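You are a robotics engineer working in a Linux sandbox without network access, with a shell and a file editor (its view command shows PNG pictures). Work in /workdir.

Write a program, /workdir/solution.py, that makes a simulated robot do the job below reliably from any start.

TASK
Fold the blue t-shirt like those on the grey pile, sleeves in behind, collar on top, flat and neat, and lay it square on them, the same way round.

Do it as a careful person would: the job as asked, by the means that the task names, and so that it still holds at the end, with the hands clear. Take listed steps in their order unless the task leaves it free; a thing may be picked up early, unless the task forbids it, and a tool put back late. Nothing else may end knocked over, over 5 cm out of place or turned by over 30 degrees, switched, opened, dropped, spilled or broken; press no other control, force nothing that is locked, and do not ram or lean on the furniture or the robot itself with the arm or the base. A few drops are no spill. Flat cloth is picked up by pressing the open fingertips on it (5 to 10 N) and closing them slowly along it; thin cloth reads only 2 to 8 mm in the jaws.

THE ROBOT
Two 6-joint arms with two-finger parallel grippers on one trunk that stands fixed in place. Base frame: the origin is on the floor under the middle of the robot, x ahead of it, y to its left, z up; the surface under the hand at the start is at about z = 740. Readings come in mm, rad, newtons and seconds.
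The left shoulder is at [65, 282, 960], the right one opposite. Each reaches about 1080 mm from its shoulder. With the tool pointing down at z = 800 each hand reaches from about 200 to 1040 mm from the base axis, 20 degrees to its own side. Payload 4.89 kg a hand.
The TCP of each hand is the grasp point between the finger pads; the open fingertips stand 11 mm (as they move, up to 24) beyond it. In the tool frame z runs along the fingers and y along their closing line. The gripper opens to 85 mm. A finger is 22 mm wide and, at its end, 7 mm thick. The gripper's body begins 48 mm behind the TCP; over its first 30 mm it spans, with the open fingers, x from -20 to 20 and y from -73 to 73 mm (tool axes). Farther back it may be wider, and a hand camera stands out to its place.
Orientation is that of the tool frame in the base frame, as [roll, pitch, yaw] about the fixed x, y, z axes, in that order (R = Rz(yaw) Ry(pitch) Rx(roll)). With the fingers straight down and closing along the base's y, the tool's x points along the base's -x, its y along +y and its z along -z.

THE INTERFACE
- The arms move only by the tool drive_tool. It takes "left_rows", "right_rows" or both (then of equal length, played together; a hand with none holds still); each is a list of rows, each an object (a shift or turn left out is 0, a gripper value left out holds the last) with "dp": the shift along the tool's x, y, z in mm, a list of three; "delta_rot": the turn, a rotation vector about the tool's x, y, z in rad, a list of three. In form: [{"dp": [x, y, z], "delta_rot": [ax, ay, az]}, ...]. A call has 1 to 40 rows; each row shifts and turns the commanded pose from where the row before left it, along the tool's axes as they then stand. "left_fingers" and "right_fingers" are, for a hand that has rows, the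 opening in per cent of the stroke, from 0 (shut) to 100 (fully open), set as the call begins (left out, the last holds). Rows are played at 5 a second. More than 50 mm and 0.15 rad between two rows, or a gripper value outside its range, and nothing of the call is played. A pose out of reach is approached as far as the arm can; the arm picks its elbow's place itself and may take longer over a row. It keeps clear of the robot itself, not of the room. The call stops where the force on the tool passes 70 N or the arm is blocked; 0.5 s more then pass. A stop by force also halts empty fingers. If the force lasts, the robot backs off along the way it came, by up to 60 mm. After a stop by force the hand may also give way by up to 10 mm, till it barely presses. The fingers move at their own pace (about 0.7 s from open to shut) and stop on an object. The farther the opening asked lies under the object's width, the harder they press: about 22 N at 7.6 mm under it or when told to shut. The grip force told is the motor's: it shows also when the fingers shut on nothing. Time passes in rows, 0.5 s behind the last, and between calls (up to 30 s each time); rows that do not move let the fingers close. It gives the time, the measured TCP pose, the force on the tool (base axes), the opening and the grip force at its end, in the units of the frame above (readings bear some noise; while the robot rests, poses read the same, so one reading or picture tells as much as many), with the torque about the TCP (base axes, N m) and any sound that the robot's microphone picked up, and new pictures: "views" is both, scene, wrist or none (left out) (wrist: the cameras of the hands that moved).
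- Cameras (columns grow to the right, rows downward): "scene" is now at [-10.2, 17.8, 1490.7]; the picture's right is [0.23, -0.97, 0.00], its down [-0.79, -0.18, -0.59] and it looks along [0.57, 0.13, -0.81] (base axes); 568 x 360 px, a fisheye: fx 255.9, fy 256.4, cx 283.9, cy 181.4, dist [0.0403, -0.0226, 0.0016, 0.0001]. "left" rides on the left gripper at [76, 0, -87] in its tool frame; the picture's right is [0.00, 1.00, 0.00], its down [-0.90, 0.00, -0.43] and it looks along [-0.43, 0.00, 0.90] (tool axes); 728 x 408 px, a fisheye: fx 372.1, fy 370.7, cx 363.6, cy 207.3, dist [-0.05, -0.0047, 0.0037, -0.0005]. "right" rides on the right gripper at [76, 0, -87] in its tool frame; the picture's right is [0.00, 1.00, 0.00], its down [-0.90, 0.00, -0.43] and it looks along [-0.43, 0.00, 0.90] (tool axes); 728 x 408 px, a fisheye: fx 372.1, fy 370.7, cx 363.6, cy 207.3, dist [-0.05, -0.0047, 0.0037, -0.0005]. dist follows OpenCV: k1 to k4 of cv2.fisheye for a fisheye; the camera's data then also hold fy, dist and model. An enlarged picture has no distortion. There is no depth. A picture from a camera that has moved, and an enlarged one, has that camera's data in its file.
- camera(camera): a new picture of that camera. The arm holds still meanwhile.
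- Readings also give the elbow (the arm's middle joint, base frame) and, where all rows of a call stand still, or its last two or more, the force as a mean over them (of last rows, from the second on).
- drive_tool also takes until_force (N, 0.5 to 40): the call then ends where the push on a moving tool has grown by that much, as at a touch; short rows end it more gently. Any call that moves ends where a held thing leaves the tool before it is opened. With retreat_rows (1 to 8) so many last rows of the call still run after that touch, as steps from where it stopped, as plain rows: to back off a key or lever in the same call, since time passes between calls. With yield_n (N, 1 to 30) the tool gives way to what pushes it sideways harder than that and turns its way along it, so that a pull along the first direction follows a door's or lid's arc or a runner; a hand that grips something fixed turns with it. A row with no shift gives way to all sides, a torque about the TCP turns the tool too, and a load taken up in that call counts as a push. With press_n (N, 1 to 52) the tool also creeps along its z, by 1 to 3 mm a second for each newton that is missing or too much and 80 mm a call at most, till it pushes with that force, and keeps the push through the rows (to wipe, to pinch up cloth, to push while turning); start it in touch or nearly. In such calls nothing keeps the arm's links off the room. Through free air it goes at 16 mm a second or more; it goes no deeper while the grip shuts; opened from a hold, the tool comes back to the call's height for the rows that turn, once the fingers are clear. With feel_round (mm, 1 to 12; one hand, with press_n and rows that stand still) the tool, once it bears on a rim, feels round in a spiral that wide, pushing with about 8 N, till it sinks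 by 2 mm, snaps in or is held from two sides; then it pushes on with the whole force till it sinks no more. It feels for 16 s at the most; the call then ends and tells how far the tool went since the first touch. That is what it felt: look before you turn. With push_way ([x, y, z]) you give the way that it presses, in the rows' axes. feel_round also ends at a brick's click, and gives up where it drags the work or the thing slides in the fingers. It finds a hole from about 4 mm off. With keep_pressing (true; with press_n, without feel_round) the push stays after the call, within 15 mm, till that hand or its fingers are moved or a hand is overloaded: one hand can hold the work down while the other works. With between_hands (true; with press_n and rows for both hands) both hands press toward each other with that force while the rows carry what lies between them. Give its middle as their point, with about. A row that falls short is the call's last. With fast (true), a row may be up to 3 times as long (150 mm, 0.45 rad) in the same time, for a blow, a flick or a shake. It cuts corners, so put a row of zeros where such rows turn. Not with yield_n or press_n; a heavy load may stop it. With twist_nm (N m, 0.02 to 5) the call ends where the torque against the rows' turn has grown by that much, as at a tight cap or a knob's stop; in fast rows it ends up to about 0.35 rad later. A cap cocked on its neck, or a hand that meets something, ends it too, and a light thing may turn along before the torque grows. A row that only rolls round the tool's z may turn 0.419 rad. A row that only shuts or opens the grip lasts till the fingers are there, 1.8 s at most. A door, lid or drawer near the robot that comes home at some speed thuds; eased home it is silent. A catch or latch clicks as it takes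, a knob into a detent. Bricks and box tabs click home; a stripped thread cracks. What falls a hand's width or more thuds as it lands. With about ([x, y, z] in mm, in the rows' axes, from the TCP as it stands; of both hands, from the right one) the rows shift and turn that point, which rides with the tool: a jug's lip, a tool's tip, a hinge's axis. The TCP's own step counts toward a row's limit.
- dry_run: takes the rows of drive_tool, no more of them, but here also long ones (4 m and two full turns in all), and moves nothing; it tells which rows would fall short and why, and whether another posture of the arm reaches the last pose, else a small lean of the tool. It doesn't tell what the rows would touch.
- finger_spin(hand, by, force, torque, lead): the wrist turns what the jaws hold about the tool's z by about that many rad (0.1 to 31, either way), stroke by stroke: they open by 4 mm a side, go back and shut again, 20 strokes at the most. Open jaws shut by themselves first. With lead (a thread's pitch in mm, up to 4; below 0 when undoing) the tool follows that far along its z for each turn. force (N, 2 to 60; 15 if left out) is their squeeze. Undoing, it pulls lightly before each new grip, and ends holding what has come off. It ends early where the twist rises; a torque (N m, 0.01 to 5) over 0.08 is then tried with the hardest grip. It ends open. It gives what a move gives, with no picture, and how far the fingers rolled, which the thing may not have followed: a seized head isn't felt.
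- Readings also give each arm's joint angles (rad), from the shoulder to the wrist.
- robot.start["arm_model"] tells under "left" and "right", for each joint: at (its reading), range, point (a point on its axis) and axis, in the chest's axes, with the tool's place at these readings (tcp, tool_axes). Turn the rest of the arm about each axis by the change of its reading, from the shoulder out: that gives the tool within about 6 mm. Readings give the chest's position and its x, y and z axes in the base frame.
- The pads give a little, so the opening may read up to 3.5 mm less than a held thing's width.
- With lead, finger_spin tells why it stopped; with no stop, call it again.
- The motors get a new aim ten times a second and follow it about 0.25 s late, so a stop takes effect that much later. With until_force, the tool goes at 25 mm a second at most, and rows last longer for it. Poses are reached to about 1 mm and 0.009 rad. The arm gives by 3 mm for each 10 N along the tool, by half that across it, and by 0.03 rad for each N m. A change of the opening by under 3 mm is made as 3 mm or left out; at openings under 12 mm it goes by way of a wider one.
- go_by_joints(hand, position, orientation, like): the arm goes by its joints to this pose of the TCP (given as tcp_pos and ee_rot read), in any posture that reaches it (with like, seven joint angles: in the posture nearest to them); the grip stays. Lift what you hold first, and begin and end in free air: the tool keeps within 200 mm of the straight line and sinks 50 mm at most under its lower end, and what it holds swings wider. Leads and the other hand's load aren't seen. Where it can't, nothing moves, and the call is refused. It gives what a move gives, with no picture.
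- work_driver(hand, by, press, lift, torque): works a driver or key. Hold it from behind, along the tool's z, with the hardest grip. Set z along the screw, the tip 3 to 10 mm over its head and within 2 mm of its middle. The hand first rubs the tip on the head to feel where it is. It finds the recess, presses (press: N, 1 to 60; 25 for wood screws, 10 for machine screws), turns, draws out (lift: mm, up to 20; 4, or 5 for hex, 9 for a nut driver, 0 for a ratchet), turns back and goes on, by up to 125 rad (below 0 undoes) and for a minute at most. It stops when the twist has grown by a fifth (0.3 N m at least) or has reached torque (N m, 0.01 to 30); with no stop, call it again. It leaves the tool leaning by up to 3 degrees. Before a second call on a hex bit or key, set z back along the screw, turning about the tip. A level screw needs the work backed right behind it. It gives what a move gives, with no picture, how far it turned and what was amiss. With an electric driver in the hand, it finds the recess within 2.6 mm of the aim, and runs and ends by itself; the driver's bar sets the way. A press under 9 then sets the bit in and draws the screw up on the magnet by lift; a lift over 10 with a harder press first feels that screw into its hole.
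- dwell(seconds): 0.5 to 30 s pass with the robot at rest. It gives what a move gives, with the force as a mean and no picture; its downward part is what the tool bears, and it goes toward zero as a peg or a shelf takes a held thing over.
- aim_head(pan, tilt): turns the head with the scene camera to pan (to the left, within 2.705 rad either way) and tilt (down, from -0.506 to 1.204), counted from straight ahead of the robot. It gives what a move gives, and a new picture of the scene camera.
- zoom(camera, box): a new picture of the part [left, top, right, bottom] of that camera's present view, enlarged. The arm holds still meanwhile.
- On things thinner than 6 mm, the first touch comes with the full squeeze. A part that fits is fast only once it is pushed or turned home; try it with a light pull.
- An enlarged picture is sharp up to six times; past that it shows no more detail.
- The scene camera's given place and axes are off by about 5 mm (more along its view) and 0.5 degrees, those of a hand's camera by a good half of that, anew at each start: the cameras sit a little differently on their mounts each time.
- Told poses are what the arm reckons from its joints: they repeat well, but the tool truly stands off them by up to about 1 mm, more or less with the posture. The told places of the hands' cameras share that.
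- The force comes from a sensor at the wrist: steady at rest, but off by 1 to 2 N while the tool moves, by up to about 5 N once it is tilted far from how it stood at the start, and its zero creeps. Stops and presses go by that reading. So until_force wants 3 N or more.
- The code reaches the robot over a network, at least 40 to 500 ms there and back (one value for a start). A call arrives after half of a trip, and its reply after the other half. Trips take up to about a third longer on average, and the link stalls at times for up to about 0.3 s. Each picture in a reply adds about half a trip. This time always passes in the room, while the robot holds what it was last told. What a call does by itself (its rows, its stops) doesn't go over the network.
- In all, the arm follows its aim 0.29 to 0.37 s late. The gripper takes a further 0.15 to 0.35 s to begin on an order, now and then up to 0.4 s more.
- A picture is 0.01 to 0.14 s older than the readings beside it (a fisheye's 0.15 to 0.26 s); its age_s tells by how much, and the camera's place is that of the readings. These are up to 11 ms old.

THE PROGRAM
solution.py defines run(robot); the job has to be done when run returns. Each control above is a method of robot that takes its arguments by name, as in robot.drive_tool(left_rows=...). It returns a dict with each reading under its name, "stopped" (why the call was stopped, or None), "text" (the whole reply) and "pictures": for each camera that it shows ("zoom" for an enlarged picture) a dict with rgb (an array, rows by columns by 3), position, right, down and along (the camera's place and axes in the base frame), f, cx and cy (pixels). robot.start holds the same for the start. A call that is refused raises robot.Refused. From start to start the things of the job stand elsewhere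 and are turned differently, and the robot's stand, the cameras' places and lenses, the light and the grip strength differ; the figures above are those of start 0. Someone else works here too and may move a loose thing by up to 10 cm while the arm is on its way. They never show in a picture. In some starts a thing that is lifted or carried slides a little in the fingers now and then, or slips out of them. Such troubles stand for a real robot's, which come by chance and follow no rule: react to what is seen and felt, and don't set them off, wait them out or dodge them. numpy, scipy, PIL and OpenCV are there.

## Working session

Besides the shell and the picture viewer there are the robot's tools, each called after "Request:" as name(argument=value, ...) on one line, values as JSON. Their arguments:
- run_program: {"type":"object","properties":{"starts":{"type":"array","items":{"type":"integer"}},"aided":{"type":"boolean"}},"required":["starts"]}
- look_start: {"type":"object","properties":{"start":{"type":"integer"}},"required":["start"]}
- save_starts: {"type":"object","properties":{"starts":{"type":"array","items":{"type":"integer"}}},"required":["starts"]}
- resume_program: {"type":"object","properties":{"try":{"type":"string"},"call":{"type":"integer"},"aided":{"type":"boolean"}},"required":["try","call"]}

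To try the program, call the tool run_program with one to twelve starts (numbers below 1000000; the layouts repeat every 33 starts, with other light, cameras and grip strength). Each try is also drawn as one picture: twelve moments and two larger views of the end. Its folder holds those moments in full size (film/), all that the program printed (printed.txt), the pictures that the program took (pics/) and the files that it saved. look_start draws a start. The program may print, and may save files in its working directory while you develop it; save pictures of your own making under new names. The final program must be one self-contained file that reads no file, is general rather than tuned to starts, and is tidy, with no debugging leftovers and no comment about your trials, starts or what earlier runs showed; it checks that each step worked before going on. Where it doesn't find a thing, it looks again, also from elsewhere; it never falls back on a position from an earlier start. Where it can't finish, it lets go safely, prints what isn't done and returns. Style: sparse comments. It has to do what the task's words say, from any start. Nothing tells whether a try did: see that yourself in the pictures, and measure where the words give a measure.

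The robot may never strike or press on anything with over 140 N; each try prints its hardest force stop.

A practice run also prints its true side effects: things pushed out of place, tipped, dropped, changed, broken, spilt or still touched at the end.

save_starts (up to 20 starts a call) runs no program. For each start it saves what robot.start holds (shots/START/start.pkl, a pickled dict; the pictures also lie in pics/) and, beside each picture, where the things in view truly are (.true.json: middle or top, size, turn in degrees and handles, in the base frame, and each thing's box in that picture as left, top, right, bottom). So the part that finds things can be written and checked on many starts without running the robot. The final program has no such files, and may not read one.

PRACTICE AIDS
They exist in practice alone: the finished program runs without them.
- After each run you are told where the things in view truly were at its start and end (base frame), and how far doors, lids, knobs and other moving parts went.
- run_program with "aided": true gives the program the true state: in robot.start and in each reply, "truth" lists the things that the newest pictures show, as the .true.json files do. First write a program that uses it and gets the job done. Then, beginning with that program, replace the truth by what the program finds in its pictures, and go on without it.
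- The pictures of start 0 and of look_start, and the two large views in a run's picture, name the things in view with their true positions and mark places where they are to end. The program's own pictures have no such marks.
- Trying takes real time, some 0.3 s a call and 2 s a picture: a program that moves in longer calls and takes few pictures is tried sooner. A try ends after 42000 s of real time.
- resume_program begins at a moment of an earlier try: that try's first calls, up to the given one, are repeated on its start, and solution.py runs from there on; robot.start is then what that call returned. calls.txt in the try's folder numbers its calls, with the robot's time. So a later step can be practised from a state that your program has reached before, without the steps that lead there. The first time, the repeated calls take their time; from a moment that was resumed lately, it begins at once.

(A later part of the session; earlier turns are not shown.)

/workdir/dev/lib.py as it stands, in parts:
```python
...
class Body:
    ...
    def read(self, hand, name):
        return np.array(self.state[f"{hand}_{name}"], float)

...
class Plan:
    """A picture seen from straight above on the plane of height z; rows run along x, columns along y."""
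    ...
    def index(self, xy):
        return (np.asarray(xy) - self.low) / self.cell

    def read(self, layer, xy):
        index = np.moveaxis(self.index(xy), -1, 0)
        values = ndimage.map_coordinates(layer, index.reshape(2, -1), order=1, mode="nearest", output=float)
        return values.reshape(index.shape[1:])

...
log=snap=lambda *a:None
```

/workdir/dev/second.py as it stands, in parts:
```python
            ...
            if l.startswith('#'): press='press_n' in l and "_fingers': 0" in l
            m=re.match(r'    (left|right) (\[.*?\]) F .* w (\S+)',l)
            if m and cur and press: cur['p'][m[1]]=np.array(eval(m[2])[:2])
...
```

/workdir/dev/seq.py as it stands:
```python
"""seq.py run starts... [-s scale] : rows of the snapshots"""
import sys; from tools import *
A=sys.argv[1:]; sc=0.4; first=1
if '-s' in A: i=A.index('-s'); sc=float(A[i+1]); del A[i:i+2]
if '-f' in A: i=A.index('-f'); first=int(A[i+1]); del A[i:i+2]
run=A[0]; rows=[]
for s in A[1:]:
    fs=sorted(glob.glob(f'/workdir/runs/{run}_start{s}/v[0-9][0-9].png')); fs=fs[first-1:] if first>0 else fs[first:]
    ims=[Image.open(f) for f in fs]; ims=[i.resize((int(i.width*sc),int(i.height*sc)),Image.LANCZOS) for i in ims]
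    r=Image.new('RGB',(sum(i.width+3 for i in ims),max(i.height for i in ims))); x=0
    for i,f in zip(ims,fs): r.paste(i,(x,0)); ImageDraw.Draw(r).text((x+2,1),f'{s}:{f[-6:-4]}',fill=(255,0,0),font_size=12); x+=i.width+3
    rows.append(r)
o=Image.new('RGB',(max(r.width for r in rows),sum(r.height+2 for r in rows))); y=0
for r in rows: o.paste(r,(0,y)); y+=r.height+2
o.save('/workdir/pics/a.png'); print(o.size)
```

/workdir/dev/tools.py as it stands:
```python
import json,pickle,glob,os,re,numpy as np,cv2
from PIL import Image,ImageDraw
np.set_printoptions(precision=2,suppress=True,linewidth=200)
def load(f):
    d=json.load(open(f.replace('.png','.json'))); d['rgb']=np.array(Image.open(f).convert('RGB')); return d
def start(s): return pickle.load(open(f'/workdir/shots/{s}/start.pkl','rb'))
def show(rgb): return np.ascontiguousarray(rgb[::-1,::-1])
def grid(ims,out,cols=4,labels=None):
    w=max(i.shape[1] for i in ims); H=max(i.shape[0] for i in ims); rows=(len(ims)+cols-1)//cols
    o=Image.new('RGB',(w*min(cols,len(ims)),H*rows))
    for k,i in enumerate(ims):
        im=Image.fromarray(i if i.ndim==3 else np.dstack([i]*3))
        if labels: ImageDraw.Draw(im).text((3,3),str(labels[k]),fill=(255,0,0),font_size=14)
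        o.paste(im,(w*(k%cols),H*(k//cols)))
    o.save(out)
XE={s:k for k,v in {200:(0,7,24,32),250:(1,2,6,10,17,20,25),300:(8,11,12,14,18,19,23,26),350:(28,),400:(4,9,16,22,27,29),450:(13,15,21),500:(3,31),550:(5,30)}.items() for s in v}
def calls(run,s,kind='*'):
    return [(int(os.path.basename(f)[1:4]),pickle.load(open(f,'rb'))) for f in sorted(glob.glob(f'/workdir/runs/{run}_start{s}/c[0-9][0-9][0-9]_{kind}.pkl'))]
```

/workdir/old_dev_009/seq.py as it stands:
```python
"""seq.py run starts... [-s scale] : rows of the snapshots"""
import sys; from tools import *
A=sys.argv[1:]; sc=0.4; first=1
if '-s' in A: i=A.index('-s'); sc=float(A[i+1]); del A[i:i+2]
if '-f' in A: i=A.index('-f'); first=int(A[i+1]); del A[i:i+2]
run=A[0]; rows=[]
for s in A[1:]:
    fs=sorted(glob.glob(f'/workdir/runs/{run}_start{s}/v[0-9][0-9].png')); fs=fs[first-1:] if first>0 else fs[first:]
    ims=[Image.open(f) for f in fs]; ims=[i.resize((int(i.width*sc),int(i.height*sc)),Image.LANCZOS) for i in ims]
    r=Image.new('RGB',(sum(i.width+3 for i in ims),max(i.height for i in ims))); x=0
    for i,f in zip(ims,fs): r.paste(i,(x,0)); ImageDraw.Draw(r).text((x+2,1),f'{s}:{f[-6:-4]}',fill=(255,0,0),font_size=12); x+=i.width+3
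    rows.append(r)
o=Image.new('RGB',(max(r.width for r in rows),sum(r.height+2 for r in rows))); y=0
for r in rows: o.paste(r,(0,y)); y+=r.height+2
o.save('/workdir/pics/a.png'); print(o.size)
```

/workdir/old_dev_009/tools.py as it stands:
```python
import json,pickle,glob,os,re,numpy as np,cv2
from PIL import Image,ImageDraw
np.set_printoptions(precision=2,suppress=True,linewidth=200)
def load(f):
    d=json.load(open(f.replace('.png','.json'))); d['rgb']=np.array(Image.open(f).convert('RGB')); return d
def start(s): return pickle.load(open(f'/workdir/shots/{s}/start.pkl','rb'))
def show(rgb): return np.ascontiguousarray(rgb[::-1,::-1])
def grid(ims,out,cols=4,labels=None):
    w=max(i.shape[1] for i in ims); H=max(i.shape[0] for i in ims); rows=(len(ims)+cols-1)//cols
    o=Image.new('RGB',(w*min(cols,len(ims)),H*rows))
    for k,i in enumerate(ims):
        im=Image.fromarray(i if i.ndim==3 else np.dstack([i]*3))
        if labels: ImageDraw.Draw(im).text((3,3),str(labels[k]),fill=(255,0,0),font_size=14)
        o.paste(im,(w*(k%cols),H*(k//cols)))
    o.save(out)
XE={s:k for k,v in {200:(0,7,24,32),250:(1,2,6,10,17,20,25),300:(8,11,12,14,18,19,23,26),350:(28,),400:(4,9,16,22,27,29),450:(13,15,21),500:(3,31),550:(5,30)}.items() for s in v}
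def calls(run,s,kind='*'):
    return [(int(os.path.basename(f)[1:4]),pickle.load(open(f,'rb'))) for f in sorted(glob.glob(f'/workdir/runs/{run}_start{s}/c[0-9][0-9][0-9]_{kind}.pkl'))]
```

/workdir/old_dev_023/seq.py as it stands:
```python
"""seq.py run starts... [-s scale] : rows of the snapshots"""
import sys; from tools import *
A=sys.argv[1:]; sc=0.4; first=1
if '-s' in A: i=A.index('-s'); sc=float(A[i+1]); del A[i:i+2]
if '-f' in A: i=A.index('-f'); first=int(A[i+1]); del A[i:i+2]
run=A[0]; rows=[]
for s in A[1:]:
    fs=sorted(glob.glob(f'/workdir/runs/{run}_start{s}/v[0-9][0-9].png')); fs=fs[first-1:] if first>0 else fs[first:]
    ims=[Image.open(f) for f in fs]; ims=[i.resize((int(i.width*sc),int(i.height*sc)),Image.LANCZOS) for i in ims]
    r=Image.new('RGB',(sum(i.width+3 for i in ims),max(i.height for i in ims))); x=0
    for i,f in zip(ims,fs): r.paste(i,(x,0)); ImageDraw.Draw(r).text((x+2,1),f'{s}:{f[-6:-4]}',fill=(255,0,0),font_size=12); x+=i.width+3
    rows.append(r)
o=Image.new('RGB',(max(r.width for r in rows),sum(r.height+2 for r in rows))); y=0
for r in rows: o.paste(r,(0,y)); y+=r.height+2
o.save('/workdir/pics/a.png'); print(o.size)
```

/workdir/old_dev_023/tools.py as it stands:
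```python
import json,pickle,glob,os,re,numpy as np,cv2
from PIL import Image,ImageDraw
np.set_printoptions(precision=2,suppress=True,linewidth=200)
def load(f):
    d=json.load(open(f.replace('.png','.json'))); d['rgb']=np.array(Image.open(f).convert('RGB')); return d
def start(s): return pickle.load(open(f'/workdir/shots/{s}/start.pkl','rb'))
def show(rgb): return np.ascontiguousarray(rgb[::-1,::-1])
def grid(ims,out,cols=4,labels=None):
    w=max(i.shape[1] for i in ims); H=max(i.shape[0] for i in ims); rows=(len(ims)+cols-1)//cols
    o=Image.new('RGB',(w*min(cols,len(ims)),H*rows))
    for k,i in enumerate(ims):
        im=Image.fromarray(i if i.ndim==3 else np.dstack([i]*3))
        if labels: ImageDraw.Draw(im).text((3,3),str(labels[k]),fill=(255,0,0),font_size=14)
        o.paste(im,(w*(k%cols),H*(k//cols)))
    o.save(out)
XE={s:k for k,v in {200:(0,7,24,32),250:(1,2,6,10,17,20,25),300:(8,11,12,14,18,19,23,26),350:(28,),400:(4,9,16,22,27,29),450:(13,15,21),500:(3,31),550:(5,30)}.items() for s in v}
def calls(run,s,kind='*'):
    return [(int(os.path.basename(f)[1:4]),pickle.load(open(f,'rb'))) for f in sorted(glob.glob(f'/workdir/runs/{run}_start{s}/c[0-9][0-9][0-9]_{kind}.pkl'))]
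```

```bash
cd /workdir/runs && grep -B14 -m1 "AGAIN the hands fell" 025_start40/log.txt | grep -v "    T" | cut -c1-330; grep -E "carry|pile \[|push|lack|OUT" 025_start48/log.txt 025_start40/log.txt 025_start64/log.txt 025_start55/log.txt| cut -c1-200 | sed 's/025_start//; s/.log.txt//'; cat ../dev/fake.py
```

```text
#133 drive_tool {'left_rows': 4, 'right_rows': 4, 'press_n': 9.0, 'left_fingers': 0, 'right_fingers': 0} real 222/7670 clock 326.0
    left [441.9, 398.5, 771.6] F [-1.7, 1.3, 12.2] w 9.1 g 39.7
    right [320.6, 412.5, 773.3] F [1.6, 1.6, 7.7] w 8.7 g 39.7
#134 drive_tool {'left_rows': 2, 'right_rows': 2, 'left_fingers': 0, 'right_fingers': 0} real 87/7757 clock 327.1
    left [441.2, 398.7, 774.7] F [-0.6, 1.6, 2.1] w 8.7 g 39.9
    right [320.2, 411.8, 775.5] F [0.7, 0.8, 2.7] w 8.4 g 39.2
   held 8.7 8.4
#135 drive_tool {'left_rows': 32, 'right_rows': 32, 'views': 'scene', 'fast': True} real 85/7843 clock 328.3
    left [447.0, 396.9, 796.2] F [-3.4, 1.1, -0.8] w 8.7 g 40.2
    right [315.9, 412.7, 795.6] F [2.2, -0.3, 0.2] w 8.4 g 39.8
    ! right hand out of reach, approached as far as the arm can: row 2 (row 2: the arm would meet the other arm; short by 3.0 mm and 0.0 rad)
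AGAIN the hands fell short
48:   pile [ 698.77 -406.25] [1. 0.] 282 358 16
48:   lack 54 goal [ 699. -460.]
48:   push right [  0. -54.] lean [ 0.  -0.2]
48:   pile [ 703.24 -451.58] [1.   0.03] 282 358 16
48:   carry [845. 133.] [709. 132.] [596. 280.] [ 0. -1.] 250 [0. 0.] [0.4 0. ] [0. 0.] [0.4 0. ] [0. 0.] [0.4 0.1]
48:   pile [ 702.07 -451.64] [1.   0.03] 282 358 15
48:   push right [-12. 365.] lean [ 0.02 -0.5 ]
48:   pile [687.72 -83.04] [1.   0.06] 274 358 17
48:   OUT OF REACH
48:   lack 44 goal [ 699. -450.]
48:   push right [  20. -366.] lean [ 0.01 -0.2 ]
48:   pile [ 708.58 -417.85] [1.   0.05] 301 364 11
48:   push right [  2. -32.] lean [ 0.01 -0.2 ]
48:   pile [ 708.64 -452.89] [1.   0.04] 303 364 12
48:   push right [-2. 47.] lean [ 0.02 -0.5 ]
48:   pile [ 703.36 -397.63] [1.   0.06] 274 365 16
40:   pile [ 525.28 -407.6 ] [1.   0.04] 280 355 16
40:   lack 110 goal [ 529. -497.]
40:   push right [  4. -90.] lean [ 0.01 -0.2 ]
40:   pile [ 530.71 -487.58] [1.   0.06] 279 356 16
40:   carry [587.  88.] [455.  83.] [370. 240.] [ 0. -1.] 250 [-0.1 -0. ] [0.2 0. ] [-0.1 -0.1] [0.2 0. ] [-0.1  0.5] [0.2 0.6]
40:   pile [ 530.67 -486.93] [1.   0.06] 279 356 16
40:   push right [-20. 359.] lean [ 0.01 -0.25]
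40:   pile [ 507.47 -125.23] [1.   0.07] 271 355 17
40:   carry [438. 402.] [315. 410.] [ 507. -125.] [1.   0.07] 250 [-0.5  0. ] [-0.1  0. ] [-0.2 -0.5] [ 0.  -0.1] [-0.2 -0.5] [ 0.  -0.1]
40:   pile [ 508.38 -124.69] [1.   0.08] 270 355 16
40:   carry [434. 423.] [312. 433.] [ 508. -125.] [1.   0.08] 250 [-0.5  0. ] [-0.1  0. ] [-0.2 -0.5] [ 0.  -0.1] [-0.2 -0.5] [ 0.  -0.1]
40:   pile [ 508.39 -124.96] [1.   0.07] 270 355 16
40:   carry [435. 424.] [313. 434.] [ 508. -125.] [1.   0.07] 250 [-0.5  0. ] [-0.1  0. ] [-0.2 -0.5] [ 0.  -0.1] [-0.2 -0.5] [ 0.  -0.1]
40:   lack 110 goal [ 529. -497.]
40:   push right [  28. -372.] lean [ 0.01 -0.2 ]
40:   pile [ 532.8  -482.69] [1.   0.07] 272 355 17
40:   push right [-5. 75.] lean [ 0.02 -0.25]
40:   pile [ 526.01 -403.96] [1.   0.08] 271 355 16
64:   pile [ 841.53 -648.93] [ 0.95 -0.3 ] 279 353 16
64:   lack 200 goal [ 805. -764.]
64:   push right [ -37. -115.] lean [-0.06 -0.19]
64:   pile [ 812.25 -751.94] [ 0.96 -0.28] 278 354 16
64:   push right [ 30. 103.] lean [0. 0.]
64:   pile [ 838.08 -651.68] [ 0.97 -0.24] 274 353 17
55:   pile [ 630.72 -299.17] [1.   0.02] 280 356 16
55:   lack 106 goal [ 633. -405.]
55:   push right [   2. -106.] lean [ 0.  -0.2]
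55:   pile [ 635.3  -399.18] [1.   0.04] 279 356 16
55:   carry [672. 229.] [541. 228.] [556. 200.] [ 0. -1.] 250 [-0.2 -0. ] [0.1 0. ] [-0.2 -0.2] [0.1 0. ] [-0.2 -0.2] [0.1 0. ]
55:   pile [ 636.24 -398.53] [1.   0.04] 279 356 17
55:   push right [ -9. 219.] lean [ 0.02 -0.5 ]
55:   pile [ 628.72 -178.48] [1.   0.03] 273 356 17
55:   carry [624. 350.] [496. 356.] [ 629. -178.] [1.   0.03] 250 [0. 0.] [ 0.5 -0. ] [0.6 0. ] [0.2 0.5] [-0.  0.] [0.2 0.5]
55:   push right [   4. -121.] lean [ 0.02 -0.6 ]
"""Kinematic stand-in with drawn pictures: catches coding errors and unreachable plans. usage: fake.py starts..."""
import sys,copy,os,io,contextlib,traceback,time; sys.path.insert(0,'/workdir'); sys.path.insert(0,'/workdir/dev')
os.makedirs('/tmp/fake',exist_ok=True); os.chdir('/tmp/fake'); open('log.txt','w')
import solution as S
from solution import way,across,unit,heading,spun,at,HANDS,OUTLINE
from tools import *
from scipy.spatial.transform import Rotation as Ro
TC={6:100,14:100,13:-50,1:-450,31:-300,5:-100,24:100,25:150,30:150,2:50,3:100}
PILES={5:(862,-547,-91),31:(750,-650,-80)}
def clip(poly,n,c):
    out=[]
    for a,b in zip(poly,np.roll(poly,-1,0)):
        da,db=a@n-c,b@n-c
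        if da<=0: out.append(a)
        if da*db<0: out.append(a+(b-a)*da/(da-db))
    return np.array(out)
FOLD=clip(clip(clip(OUTLINE,np.array([0,1.]),143),np.array([0,-1.]),143),np.array([1.,0]),360)
class Fake:
    class Refused(Exception): pass
    def __init__(s,n):
        s.n=n; s.start=start(n); th=json.load(open(f'/workdir/shots/{n}/pics/000_scene.true.json'))['things']
        for f in glob.glob(f'/workdir/shots/{n}/pics/*.true.json'): th+=json.load(open(f))['things']
        p=[t for t in th if 'folded' in t['name'] and t['centre'][2]>760]; s.pile=(*p[0]['centre'][:2],p[0]['yaw']) if p else PILES[n]
        t=th[0]; c=np.array(t['centre'][:2]); s.poly=np.array([t['own_corners'][0][:2],c+[-60,-20],c+[-60,-110],c+[90,-100],c+[140,20],c+[30,120],c+[-60,110]]); s.z=742
        s.st=copy.copy(s.start); s.arms={h:S.Arm(h,s.start) for h in HANDS}; s.st['text']=''; s.pan=s.start['head pan, tilt'][0]; s.stage='heap'; s.grip={}; s.front=False
        s.xe=XE[n]; s.tc=TC.get(n,0); s.path=''; s.top=0; s.truth(); s.start['truth']=s.st['truth']; s.bad=0; s.notes=[]
    def truth(s): s.st['truth']=[dict(name='blue',own_corners=[[0,0,0],[1,0,0]],neck=[0,1 if s.front else -1,0],lies_open=0,top_z=0)]
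    def draw(s,pos,right,down,along,f,w,h):
        pic=dict(position=np.array(pos,float),right=right,down=down,along=along,f=f,cx=w/2,cy=h/2,rgb=np.zeros((h,w,3),np.uint8)); im=pic['rgb']; im[:]=(150,147,138)
        def fill(poly,z,col):
            P=np.c_[poly,np.full(len(poly),z)]-pos; P=clip(P,-along,-30)
            if len(P)>2: cv2.fillPoly(im,[np.round(16*np.c_[w/2+f*(P@right)/(P@along),h/2+f*(P@down)/(P@along)]).astype(np.int32)],col,cv2.LINE_AA,4)
        box=lambda a,b,c,d: np.array([[a,c],[b,c],[b,d],[a,d]],float)
        fill(box(s.xe-12,s.xe+700,s.tc-800,s.tc+800),740,(190,150,105)); fill(box(s.xe+14,s.xe+680,s.tc-780,s.tc+780),740,(200,195,165))
        fill(box(s.xe+265,s.xe+605,s.tc+503,s.tc+775),810,(200,198,190))
        for z in (745,755,765,775): fill(spun(FOLD-[174,0],np.radians(s.pile[2]-90))+s.pile[:2],z,(100,102,104))
        fill(s.poly,s.z,(65,88,115)); return pic
    def scene(s,aim=None,f=150.,w=568,h=360):
        pos=np.array([-10,18,1490.]); a=at(way(s.pan)*np.cos(.87),-np.sin(.87)) if aim is None else aim; r=unit(np.cross(a,[0,0,1.])); return s.draw(pos,r,np.cross(a,r),a,f,w,h)
    def reply(s,pics):
        s.truth(); return dict(s.st,pictures=pics)
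    def tip(s,h): return (np.array(s.st[h+'_tcp_pos'])+24*Ro.from_euler('xyz',s.st[h+'_ee_rot']).as_matrix()[:,2])[:2]
    def put(s,m,w,body=None):
        (m0,m1),(w0,w1)=np.array(m,float),np.array(w)
        for k in ((1,-1) if body is not None else (s.k,)):
            a=heading(w1-w0)-heading((m1-m0)*[1,k]); T=lambda p,k=k,a=a:spun((np.asarray(p,float)-(m0+m1)/2)*[1,k],a)+(w0+w1)/2
            if body is None or (T(s.shape.mean(0))-w0)@across(w1-w0)*((body-w0)@across(w1-w0))>0: break
        s.T=T; s.I=lambda p:spun(np.asarray(p,float)-(w0+w1)/2,-a)*[1,k]+(m0+m1)/2; s.k=k; s.front=k>0; s.poly=s.T(s.shape)
    def cut(s,shape,m,keep,more=0):
        n=across(unit(m[1]-m[0])); n=-n*np.sign((keep-m[0])@n); return clip(shape,n,n@m[0]+more)
    def release(s):
        T={h:s.tip(h) for h in s.grip}; hs=list(T); W=[T[h] for h in hs]
        if len(T)==2 and s.stage in('packet','strip','placed'):
            to=-across(unit(T['left']-T['right'])); to=to*np.sign(-across(s.grip['left']-s.grip['right'])@(s.to if s.stage!='strip' else s.T([0,0])-s.T([100,0]))); s.to=to; mid=np.mean(W,0); s.poly=spun(FOLD-[338 if s.stage=='strip' else 306,0],heading(-to))+mid
            on=np.linalg.norm(mid+150*to-s.pile[:2])<100; s.z=787 if on else 750; s.stage='placed' if on else 'packet'; s.path+='P'*bool(on)
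        elif len(T)==1:
            if s.path.count('l')>1: s.notes.append('relined')
            a=W[0]; d=unit(s.high-a); s.poly=np.array([a-15*d,a+300*d+80*across(d),a+690*d+50*across(d),a+680*d-70*across(d),a+350*d-90*across(d)]); s.stage='line'
        elif s.stage=='line':
            m=np.array([[690,-245.],[159,370.]])[::1 if s.n%2 else -1]*[1,1 if s.n%4<2 else -1]; s.shape=s.cut(OUTLINE,m,np.zeros(2)); s.put(m,W,s.high); s.stage='flat'
        else:
            m=np.array([s.I(s.grip[h]) for h in hs])
            if s.top>1200: s.shape=s.cut(OUTLINE,m,np.array([345.,0]),-12); s.put(m,W,s.high); s.stage='flat'
            else:
                s.shape=s.cut(s.shape,m,np.array([100.,0])); s.put(m,W); s.stage='strip'; s.z=745
        s.path+=s.stage[0]; s.grip={}; s.top=0
    def drive_tool(s,**kw):
        s.st=copy.copy(s.st); s.st['stopped']=None
        assert not (kw.get('fast') and 'press_n' in kw)
        if any(kw.get(h+'_fingers',0)>6 for h in s.grip): s.release()
        n=len(kw.get('left_rows') or kw.get('right_rows')); assert n<=40
        for i in range(n):
            B={}
            for h in HANDS:
                p=np.array(s.st[h+'_tcp_pos']); R=Ro.from_euler('xyz',s.st[h+'_ee_rot']).as_matrix()
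                if kw.get(h+'_rows'):
                    r=kw[h+'_rows'][i]; k=3 if kw.get('fast') else 1
                    assert np.linalg.norm(r['dp'])<=50*k and np.linalg.norm(r['delta_rot'])<=.15*k,r
                    p=p+R@r['dp']; R=R@Ro.from_rotvec(r['delta_rot']).as_matrix()
                    if not s.arms[h].reaches(p,R,-3): s.notes.append(f'{s.stage}: unreachable {h} {p.round()} {s.arms[h].solve(p,R)[0].round(2)} {s.arms[h].solve(p,R)[1]:.0f}')
                    s.st[h+'_tcp_pos']=p.round(1).tolist(); s.st[h+'_ee_rot']=Ro.from_matrix(R).as_euler('xyz').tolist()
                    tp=p+11*R[:,2]
                    if not s.grip and tp[2]<765 and s.st[h+'_gripper_width']>80:
                        c=way(np.radians(s.pile[2]+90)); d=tp[:2]-s.pile[:2]; q=np.array([d@c,d@across(c)]); pen=np.array([191,154])-abs(q)
                        if pen.min()>0:
                            k=np.argmin(pen); sh=-np.sign(q[k])*pen[k]*(c,across(c))[k]; s.pile=(*(s.pile[:2]+sh),s.pile[2]); s.path+='.'*(s.path[-1:]!='.')
                            if s.stage=='placed': s.poly=s.poly+sh
                    if h in s.grip and p[2]>s.top-5: s.high=s.tip(h); s.top=max(s.top,p[2])
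                B[h]=s.arms[h].balls(p,R)
                if (B[h][0][:,0]+B[h][1]).max()>s.xe+695: s.notes.append(f'{s.stage}: WALL {h}')
            (a,ra),(b,rb)=B.values(); g=(np.linalg.norm(a[:,None]-b[None],axis=2)-ra[:,None]-rb).min()
            if g<0: s.notes.append(f'{s.stage}: ARMS {g:.0f}')
            if 'until_force' in kw and np.linalg.norm(s.tip('left')-s.tip('right'))>(765 if s.stage=='line' else 590): s.st['stopped']='force'; break
        for h in HANDS:
            if h+'_fingers' in kw and kw.get(h+'_rows'):
                s.st[h+'_gripper_width']=max(6,kw[h+'_fingers']*.85)
                if kw[h+'_fingers']==0 and h not in s.grip: s.grip[h]=s.tip(h)
        for h in HANDS: s.st[h+'_force']=[0,0,7. if 'press_n' in kw else 0]
        s.st['clock']=round(s.st['clock']+.9+.2*n,1); pics={}
        if kw.get('views') in('scene','both'): pics['scene']=s.scene()
        if kw.get('views') in('wrist','both'):
            for h in HANDS:
                R=Ro.from_euler('xyz',s.st[h+'_ee_rot']).as_matrix(); pics[h]=s.draw(np.array(s.st[h+'_tcp_pos'])+R@[76,0,-87],R@[0,1,0],R@unit([-.9,0,-.43]),R@unit([-.43,0,.9]),330.,728,408)
        return s.reply(pics)
    def aim_head(s,pan,tilt): s.pan=pan; return s.reply({'scene':s.scene()})
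    def camera(s,camera): return s.reply({'scene':s.scene()})
    def zoom(s,camera,box):
        p=s.scene(); ray=lambda u,v: unit(p['along']+p['right']*(u-284)/150+p['down']*(v-180)/150); C=[ray(box[i],box[j]) for i in(0,2) for j in(1,3)]; a=unit(sum(C))
        return s.reply({'zoom':s.scene(a,284/np.tan(max(np.arccos(c@a) for c in C)),568,568)})
if __name__=='__main__':
    V0=dict(getattr(S,'V',{}))
    for n in sys.argv[1:] or range(33):
        if V0: S.V.update(V0)
        F=Fake(int(n)); S.Job.shows_front=lambda self,p:F.front; o=io.StringIO(); t=time.time(); p0=np.array(F.pile); S._N[0]=0
        if hasattr(S,'log'): S.log('START',n)
        try:
            with contextlib.redirect_stdout(o): S.run(F)
        except Exception: print(traceback.format_exc()[-200:])
        print(n,F.xe,F.path,o.getvalue().strip()[:150],(F.pile-p0)[:2].round(),'clock',F.st['clock'],f'cpu {time.time()-t:.0f}',len(F.notes),F.notes[:1] or '')
```

```bash
cd /workdir/dev && cat > moved.py <<'E'
from tools import *
import ast
for d in sorted(glob.glob('/workdir/runs/0*_start*')):
    if not os.path.exists(d+'/log.txt'): continue
    L=open(d+'/log.txt').read()
    pushes=[]; n=0; low={}; T={}
    for l in L.split('\n'):
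        if l.startswith('#'): n=int(l[1:].split()[0])
        if l.startswith('   push'): pushes.append(n)
        m=re.match(r'    (left|right) (\[.*?\]) F .* w (\S+)',l)
        if m: low[n]=min(low.get(n,9999),eval(m[2])[2])
        if l.startswith('    T '): T[n]=np.array(ast.literal_eval(l[6:l.index(' neck')]))[:,:2]
    first=min([k for k in low if low[k]<830],default=0)
    ks=[k for k in sorted(T) if k<first]
    if len(ks)>1 and np.abs(T[ks[-1]]-T[ks[0]]).max()>15: print(d[14:],'shirt moved before touch',(T[ks[-1]]-T[ks[0]]).mean(0))
    last=None
    if d[14:17] in ('010','023','025'):
      for f in sorted(glob.glob(d+'/c[0-9]*.pkl')):
        k=int(os.path.basename(f)[1:4]); t=pickle.load(open(f,'rb')).get('truth') or []
        p=[x for x in t if 'folded' in x['name'] and x['centre'][2]>760]
        if p:
            c=np.array(p[0]['centre'][:2])
            if last and np.linalg.norm(c-last[1])>8 and not any(last[0]-1<=q<k for q in pushes): print(d[14:],'pile',last[0],k,c-last[1])
            last=(k,c)
E
python moved.py | head -40
```

```text
010_start9 pile 58 70 [-3.  8.]
023_start9 shirt moved before touch [  -4.5  -120.75]
025_start36 pile 104 122 [-10.  -5.]
025_start36 pile 122 137 [38.  8.]
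025_start36 pile 141 148 [-10.  -2.]
```

```bash
cd /workdir/dev && python seq.py 025 54 60 50 64 -s 0.3; grep -E "^   (lay|side|span|merit|lack|pile|push)" ../runs/025_start54/log.txt | cut -c1-130 | head -50
```

```text
(2264, 425)
   pile [ 751.16 -502.73] [0.99 0.11] 281 357 16
   lack 832 goal [ 757. -555.]
   push right [  6. -52.] lean [-0.03  0.25]
   pile [ 758.   -551.08] [0.99 0.13] 282 357 16
   merit 0.29 area 60
   merit 0.34 area 119
   merit 0.25 area 114
   merit 0.36 area 91
   lay 1 4 [904.82 673.28] [904.82 -96.72] back 560 lean 0.0 0.0 0.0 0.0 0.0 0.0 0.0 0.0
   lay 1 4 [904.82 673.28] [904.82 -96.72] back 560 lean 0.0 0.0 0.0 0.0 0.0 0.0 0.0 0.0
   span 623
   lay 1 -16 [934.82 339.81] [ 934.82 -283.24] back 560 lean 0.0 0.0 0.0 0.0 0.0 0.0 0.0 0.0
   merit 0.31 area 169
   merit 0.3 area 105
   lay 1 4 [904.82 673.28] [904.82 -96.72] back 560 lean 0.0 0.0 0.0 0.0 0.0 0.0 0.0 0.0
   lay 1 4 [904.82 673.28] [904.82 -96.72] back 560 lean 0.0 0.0 0.0 0.0 0.0 0.0 0.0 0.0
   span 722
   lay 1 -7 [934.82 399.33] [ 934.82 -322.76] back 560 lean 0.0 0.0 0.0 0.0 0.0 0.0 0.0 0.0
   merit 0.21 area 124
   merit 0.3 area 97
   lay 1 4 [904.82 673.28] [904.82 -96.72] back 560 lean 0.0 0.0 0.0 0.0 0.0 0.0 0.0 0.0
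   lay 1 4 [904.82 673.28] [904.82 -96.72] back 560 lean 0.0 0.0 0.0 0.0 0.0 0.0 0.0 0.0
   span 738
   lay 1 -3 [934.82 407.39] [ 934.82 -330.83] back 560 lean 0.0 0.0 0.0 0.0 0.0 0.0 0.2 0.0
   merit 0.67 area 248
   side -1 flip False top left going -1.0 [[76.0, 185.0], [668.0, 212.0]]
   lay -1.0 65 [585.15 390.47] [ 487.49 -193.91] back 445 lean 1.1 0.8 1.1 0.8 0.0 0.0 0.0 0.0
   lay -1.0 65 [585.15 390.47] [ 487.49 -193.91] back 445 lean 1.1 0.8 1.1 0.8 0.0 0.0 0.0 0.0
   span 586
   lay -1.0 68 [584.77 377.31] [ 487.87 -200.74] back 475 lean 1.2 0.9 1.2 0.9 0.0 0.0 0.0 0.0
   merit 0.47 area 289
   side 1 flip False top left going 1.0 [[63.0, 150.0], [663.0, 150.0]]
   side 1 flip False top left going 1.0 [[77.0, 185.0], [668.0, 212.0]]
   side 1 flip False top left going 1.0 [[65.0, 150.0], [668.0, 212.0]]
   side 1 flip False top left going 1.0 [[95.0, 230.0], [668.0, 212.0]]
   merit 0.23 area 114
   merit 0.26 area 111
   lay 1 107 [904.82 413.28] [ 904.82 -356.72] back 560 lean 0.0 0.0 0.0 0.0 0.0 0.0 0.0 0.2
   lay 1 107 [904.82 413.28] [ 904.82 -356.72] back 560 lean 0.0 0.0 0.0 0.0 0.0 0.0 0.0 0.2
   span 700
   lay 1 110 [1015.79  217.41] [ 973.85 -480.84] back 560 lean 0.0 0.0 0.0 0.0 0.0 0.0 0.3 0.2
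   merit 0.42 area 270
   merit 0.24 area 113
   lay 1 3 [904.82 663.28] [ 904.82 -106.72] back 560 lean 0.0 0.0 0.0 0.0 0.0 0.0 0.0 0.0
   lay 1 3 [904.82 663.28] [ 904.82 -106.72] back 560 lean 0.0 0.0 0.0 0.0 0.0 0.0 0.0 0.0
   span 755
   lay 1 6 [904.82 665.76] [904.82 -89.19] back 560 lean 0.0 0.0 0.0 0.0 0.0 0.0 0.0 0.0
   merit 0.19 area 128
   merit 0.24 area 129
   merit 0.3 area 106
```

View /workdir/pics/a.png

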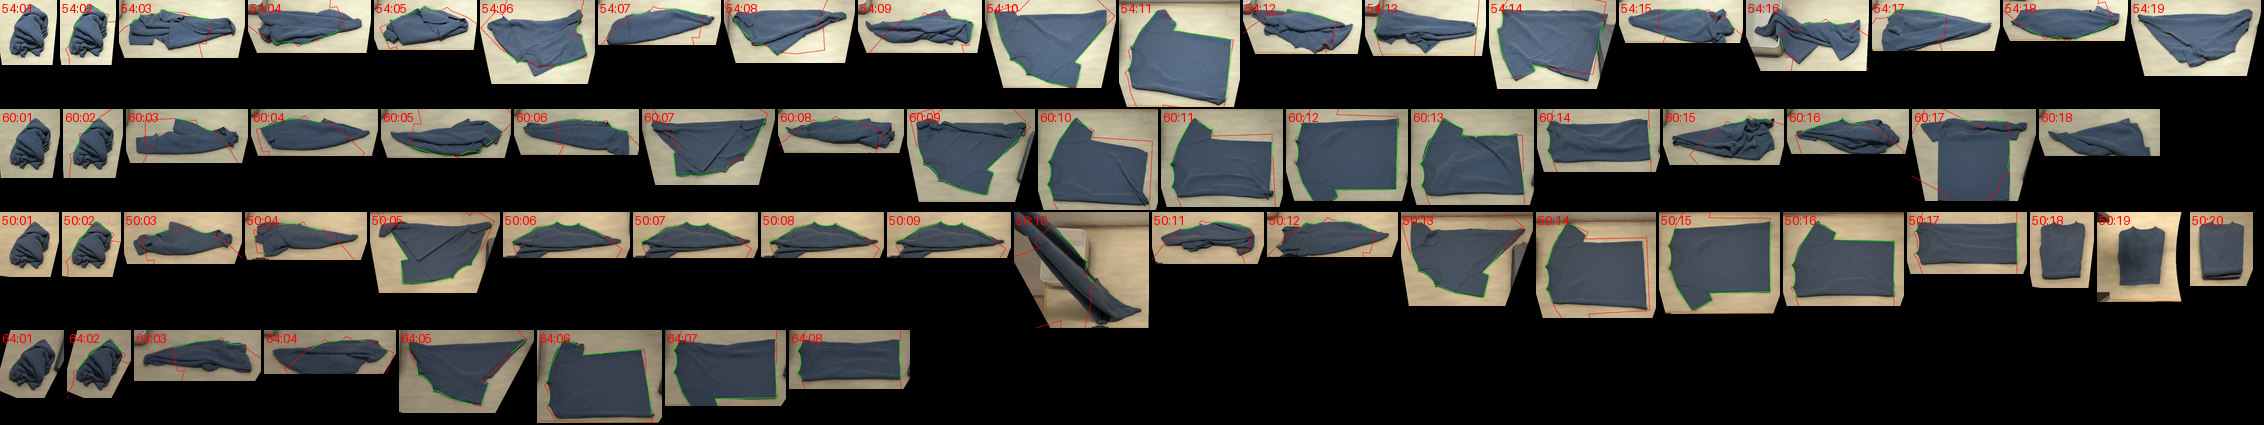

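```bash
cd /workdir/dev && cat map.py; python map.py 025 54:1 54:4 54:11 54:15 36:12 50:4
```

```text
"""map.py run S:K... : room maps at snapshots"""
import sys,re; from tools import *; import lib as S
ims=[];A=sys.argv[2:]
for a in A:
    s,k=map(int,a.split(':')); d=pickle.load(open(f'/workdir/runs/{sys.argv[1]}_start{s}/v{k:02d}.pkl','rb'))
    class R: start=start(s%33)
    b=S.Body(R); b.now=dict(S.Hands.PARKED); r=S.Room(R,b); r.near=XE[s%33]; r.far=r.near+700; r.middle=R.start['left_tcp_pos'][1]*0+json.load(open(f'/workdir/shots/{s%33}/pics/000_scene.true.json'))['things'][0]['centre'][1]
    r.update(d['scene']); p=r.whole(S.TUB_TOP-5); im=p.rgb.copy(); im[~p.seen]//=3; im[abs(r.from_other)<3]=(255,0,0); im[abs(r.from_pile)<3]=(0,255,0)
    ims.append(im[::-1,::-1])
grid(ims,'/workdir/pics/a.png',3,A)
```

View /workdir/pics/a.png

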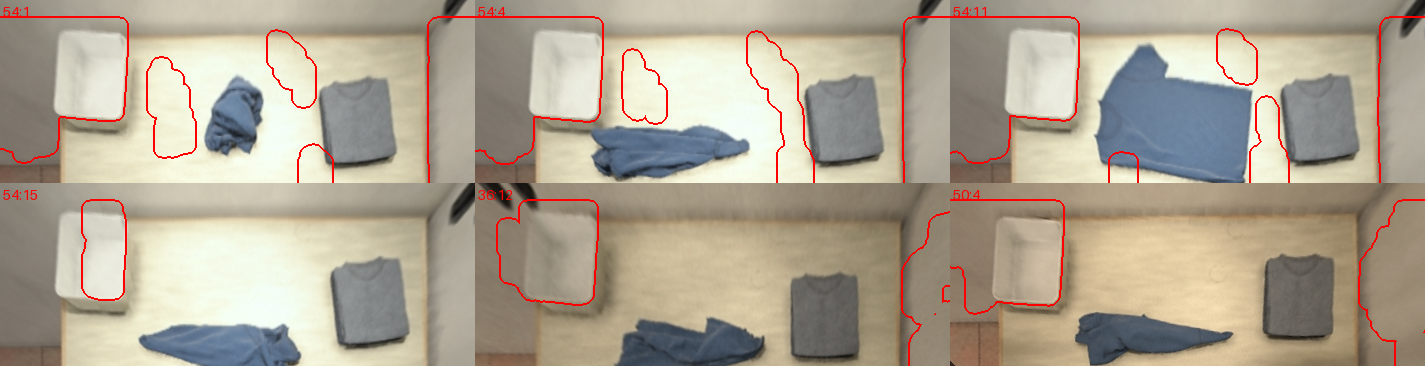

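```bash
cd /workdir/dev && cat > knee.py <<'E'
from tools import *; import lib as S
TC={6:100,14:100,13:-50,1:-450,31:-300,5:-100,24:100,25:150,30:150,2:50,3:100}
ims=[];N=[]
for run,s,k in [('025',54,1),('025',54,15),('025',43,1),('025',44,1),('025',55,1),('025',48,1),('025',52,1),('025',36,1)]:
    d=pickle.load(open(f'/workdir/runs/{run}_start{s}/v{k:02d}.pkl','rb')); xe,tc=XE[s%33],TC.get(s%33,0)
    im=np.full((300,400,3),255,np.uint8)
    for (lo,hi,z,col) in (((xe+40,tc-760),(xe+660,tc+440),740,(200,140,0)),((xe+320,tc+500),(xe+560,tc+760),805,(0,0,255))):
        p=S.Plan(d['scene'],lo,hi,z,4.0); c=cv2.GaussianBlur(p.rgb.astype(np.float32),(0,0),1.0)[p.seen]; L=np.log(c+4); y=(L[:,0]+L[:,1])/2-L[:,2]
        u=(c.max(1)*1.5).astype(int); v=(250-y*700).astype(int); ok=(v>=0)&(v<300); im[v[ok],u[ok]]=col
    for g in (100,150,200,230,250): im[:,int(g*1.5)]=180
    for t in (0,.1,.2,.3): im[int(250-t*700)]=180
    ims.append(im);N.append(f'{s}:{k}')
grid(ims,'/workdir/pics/a.png',4,N)
E
python knee.py
```

```text
(no output)
```

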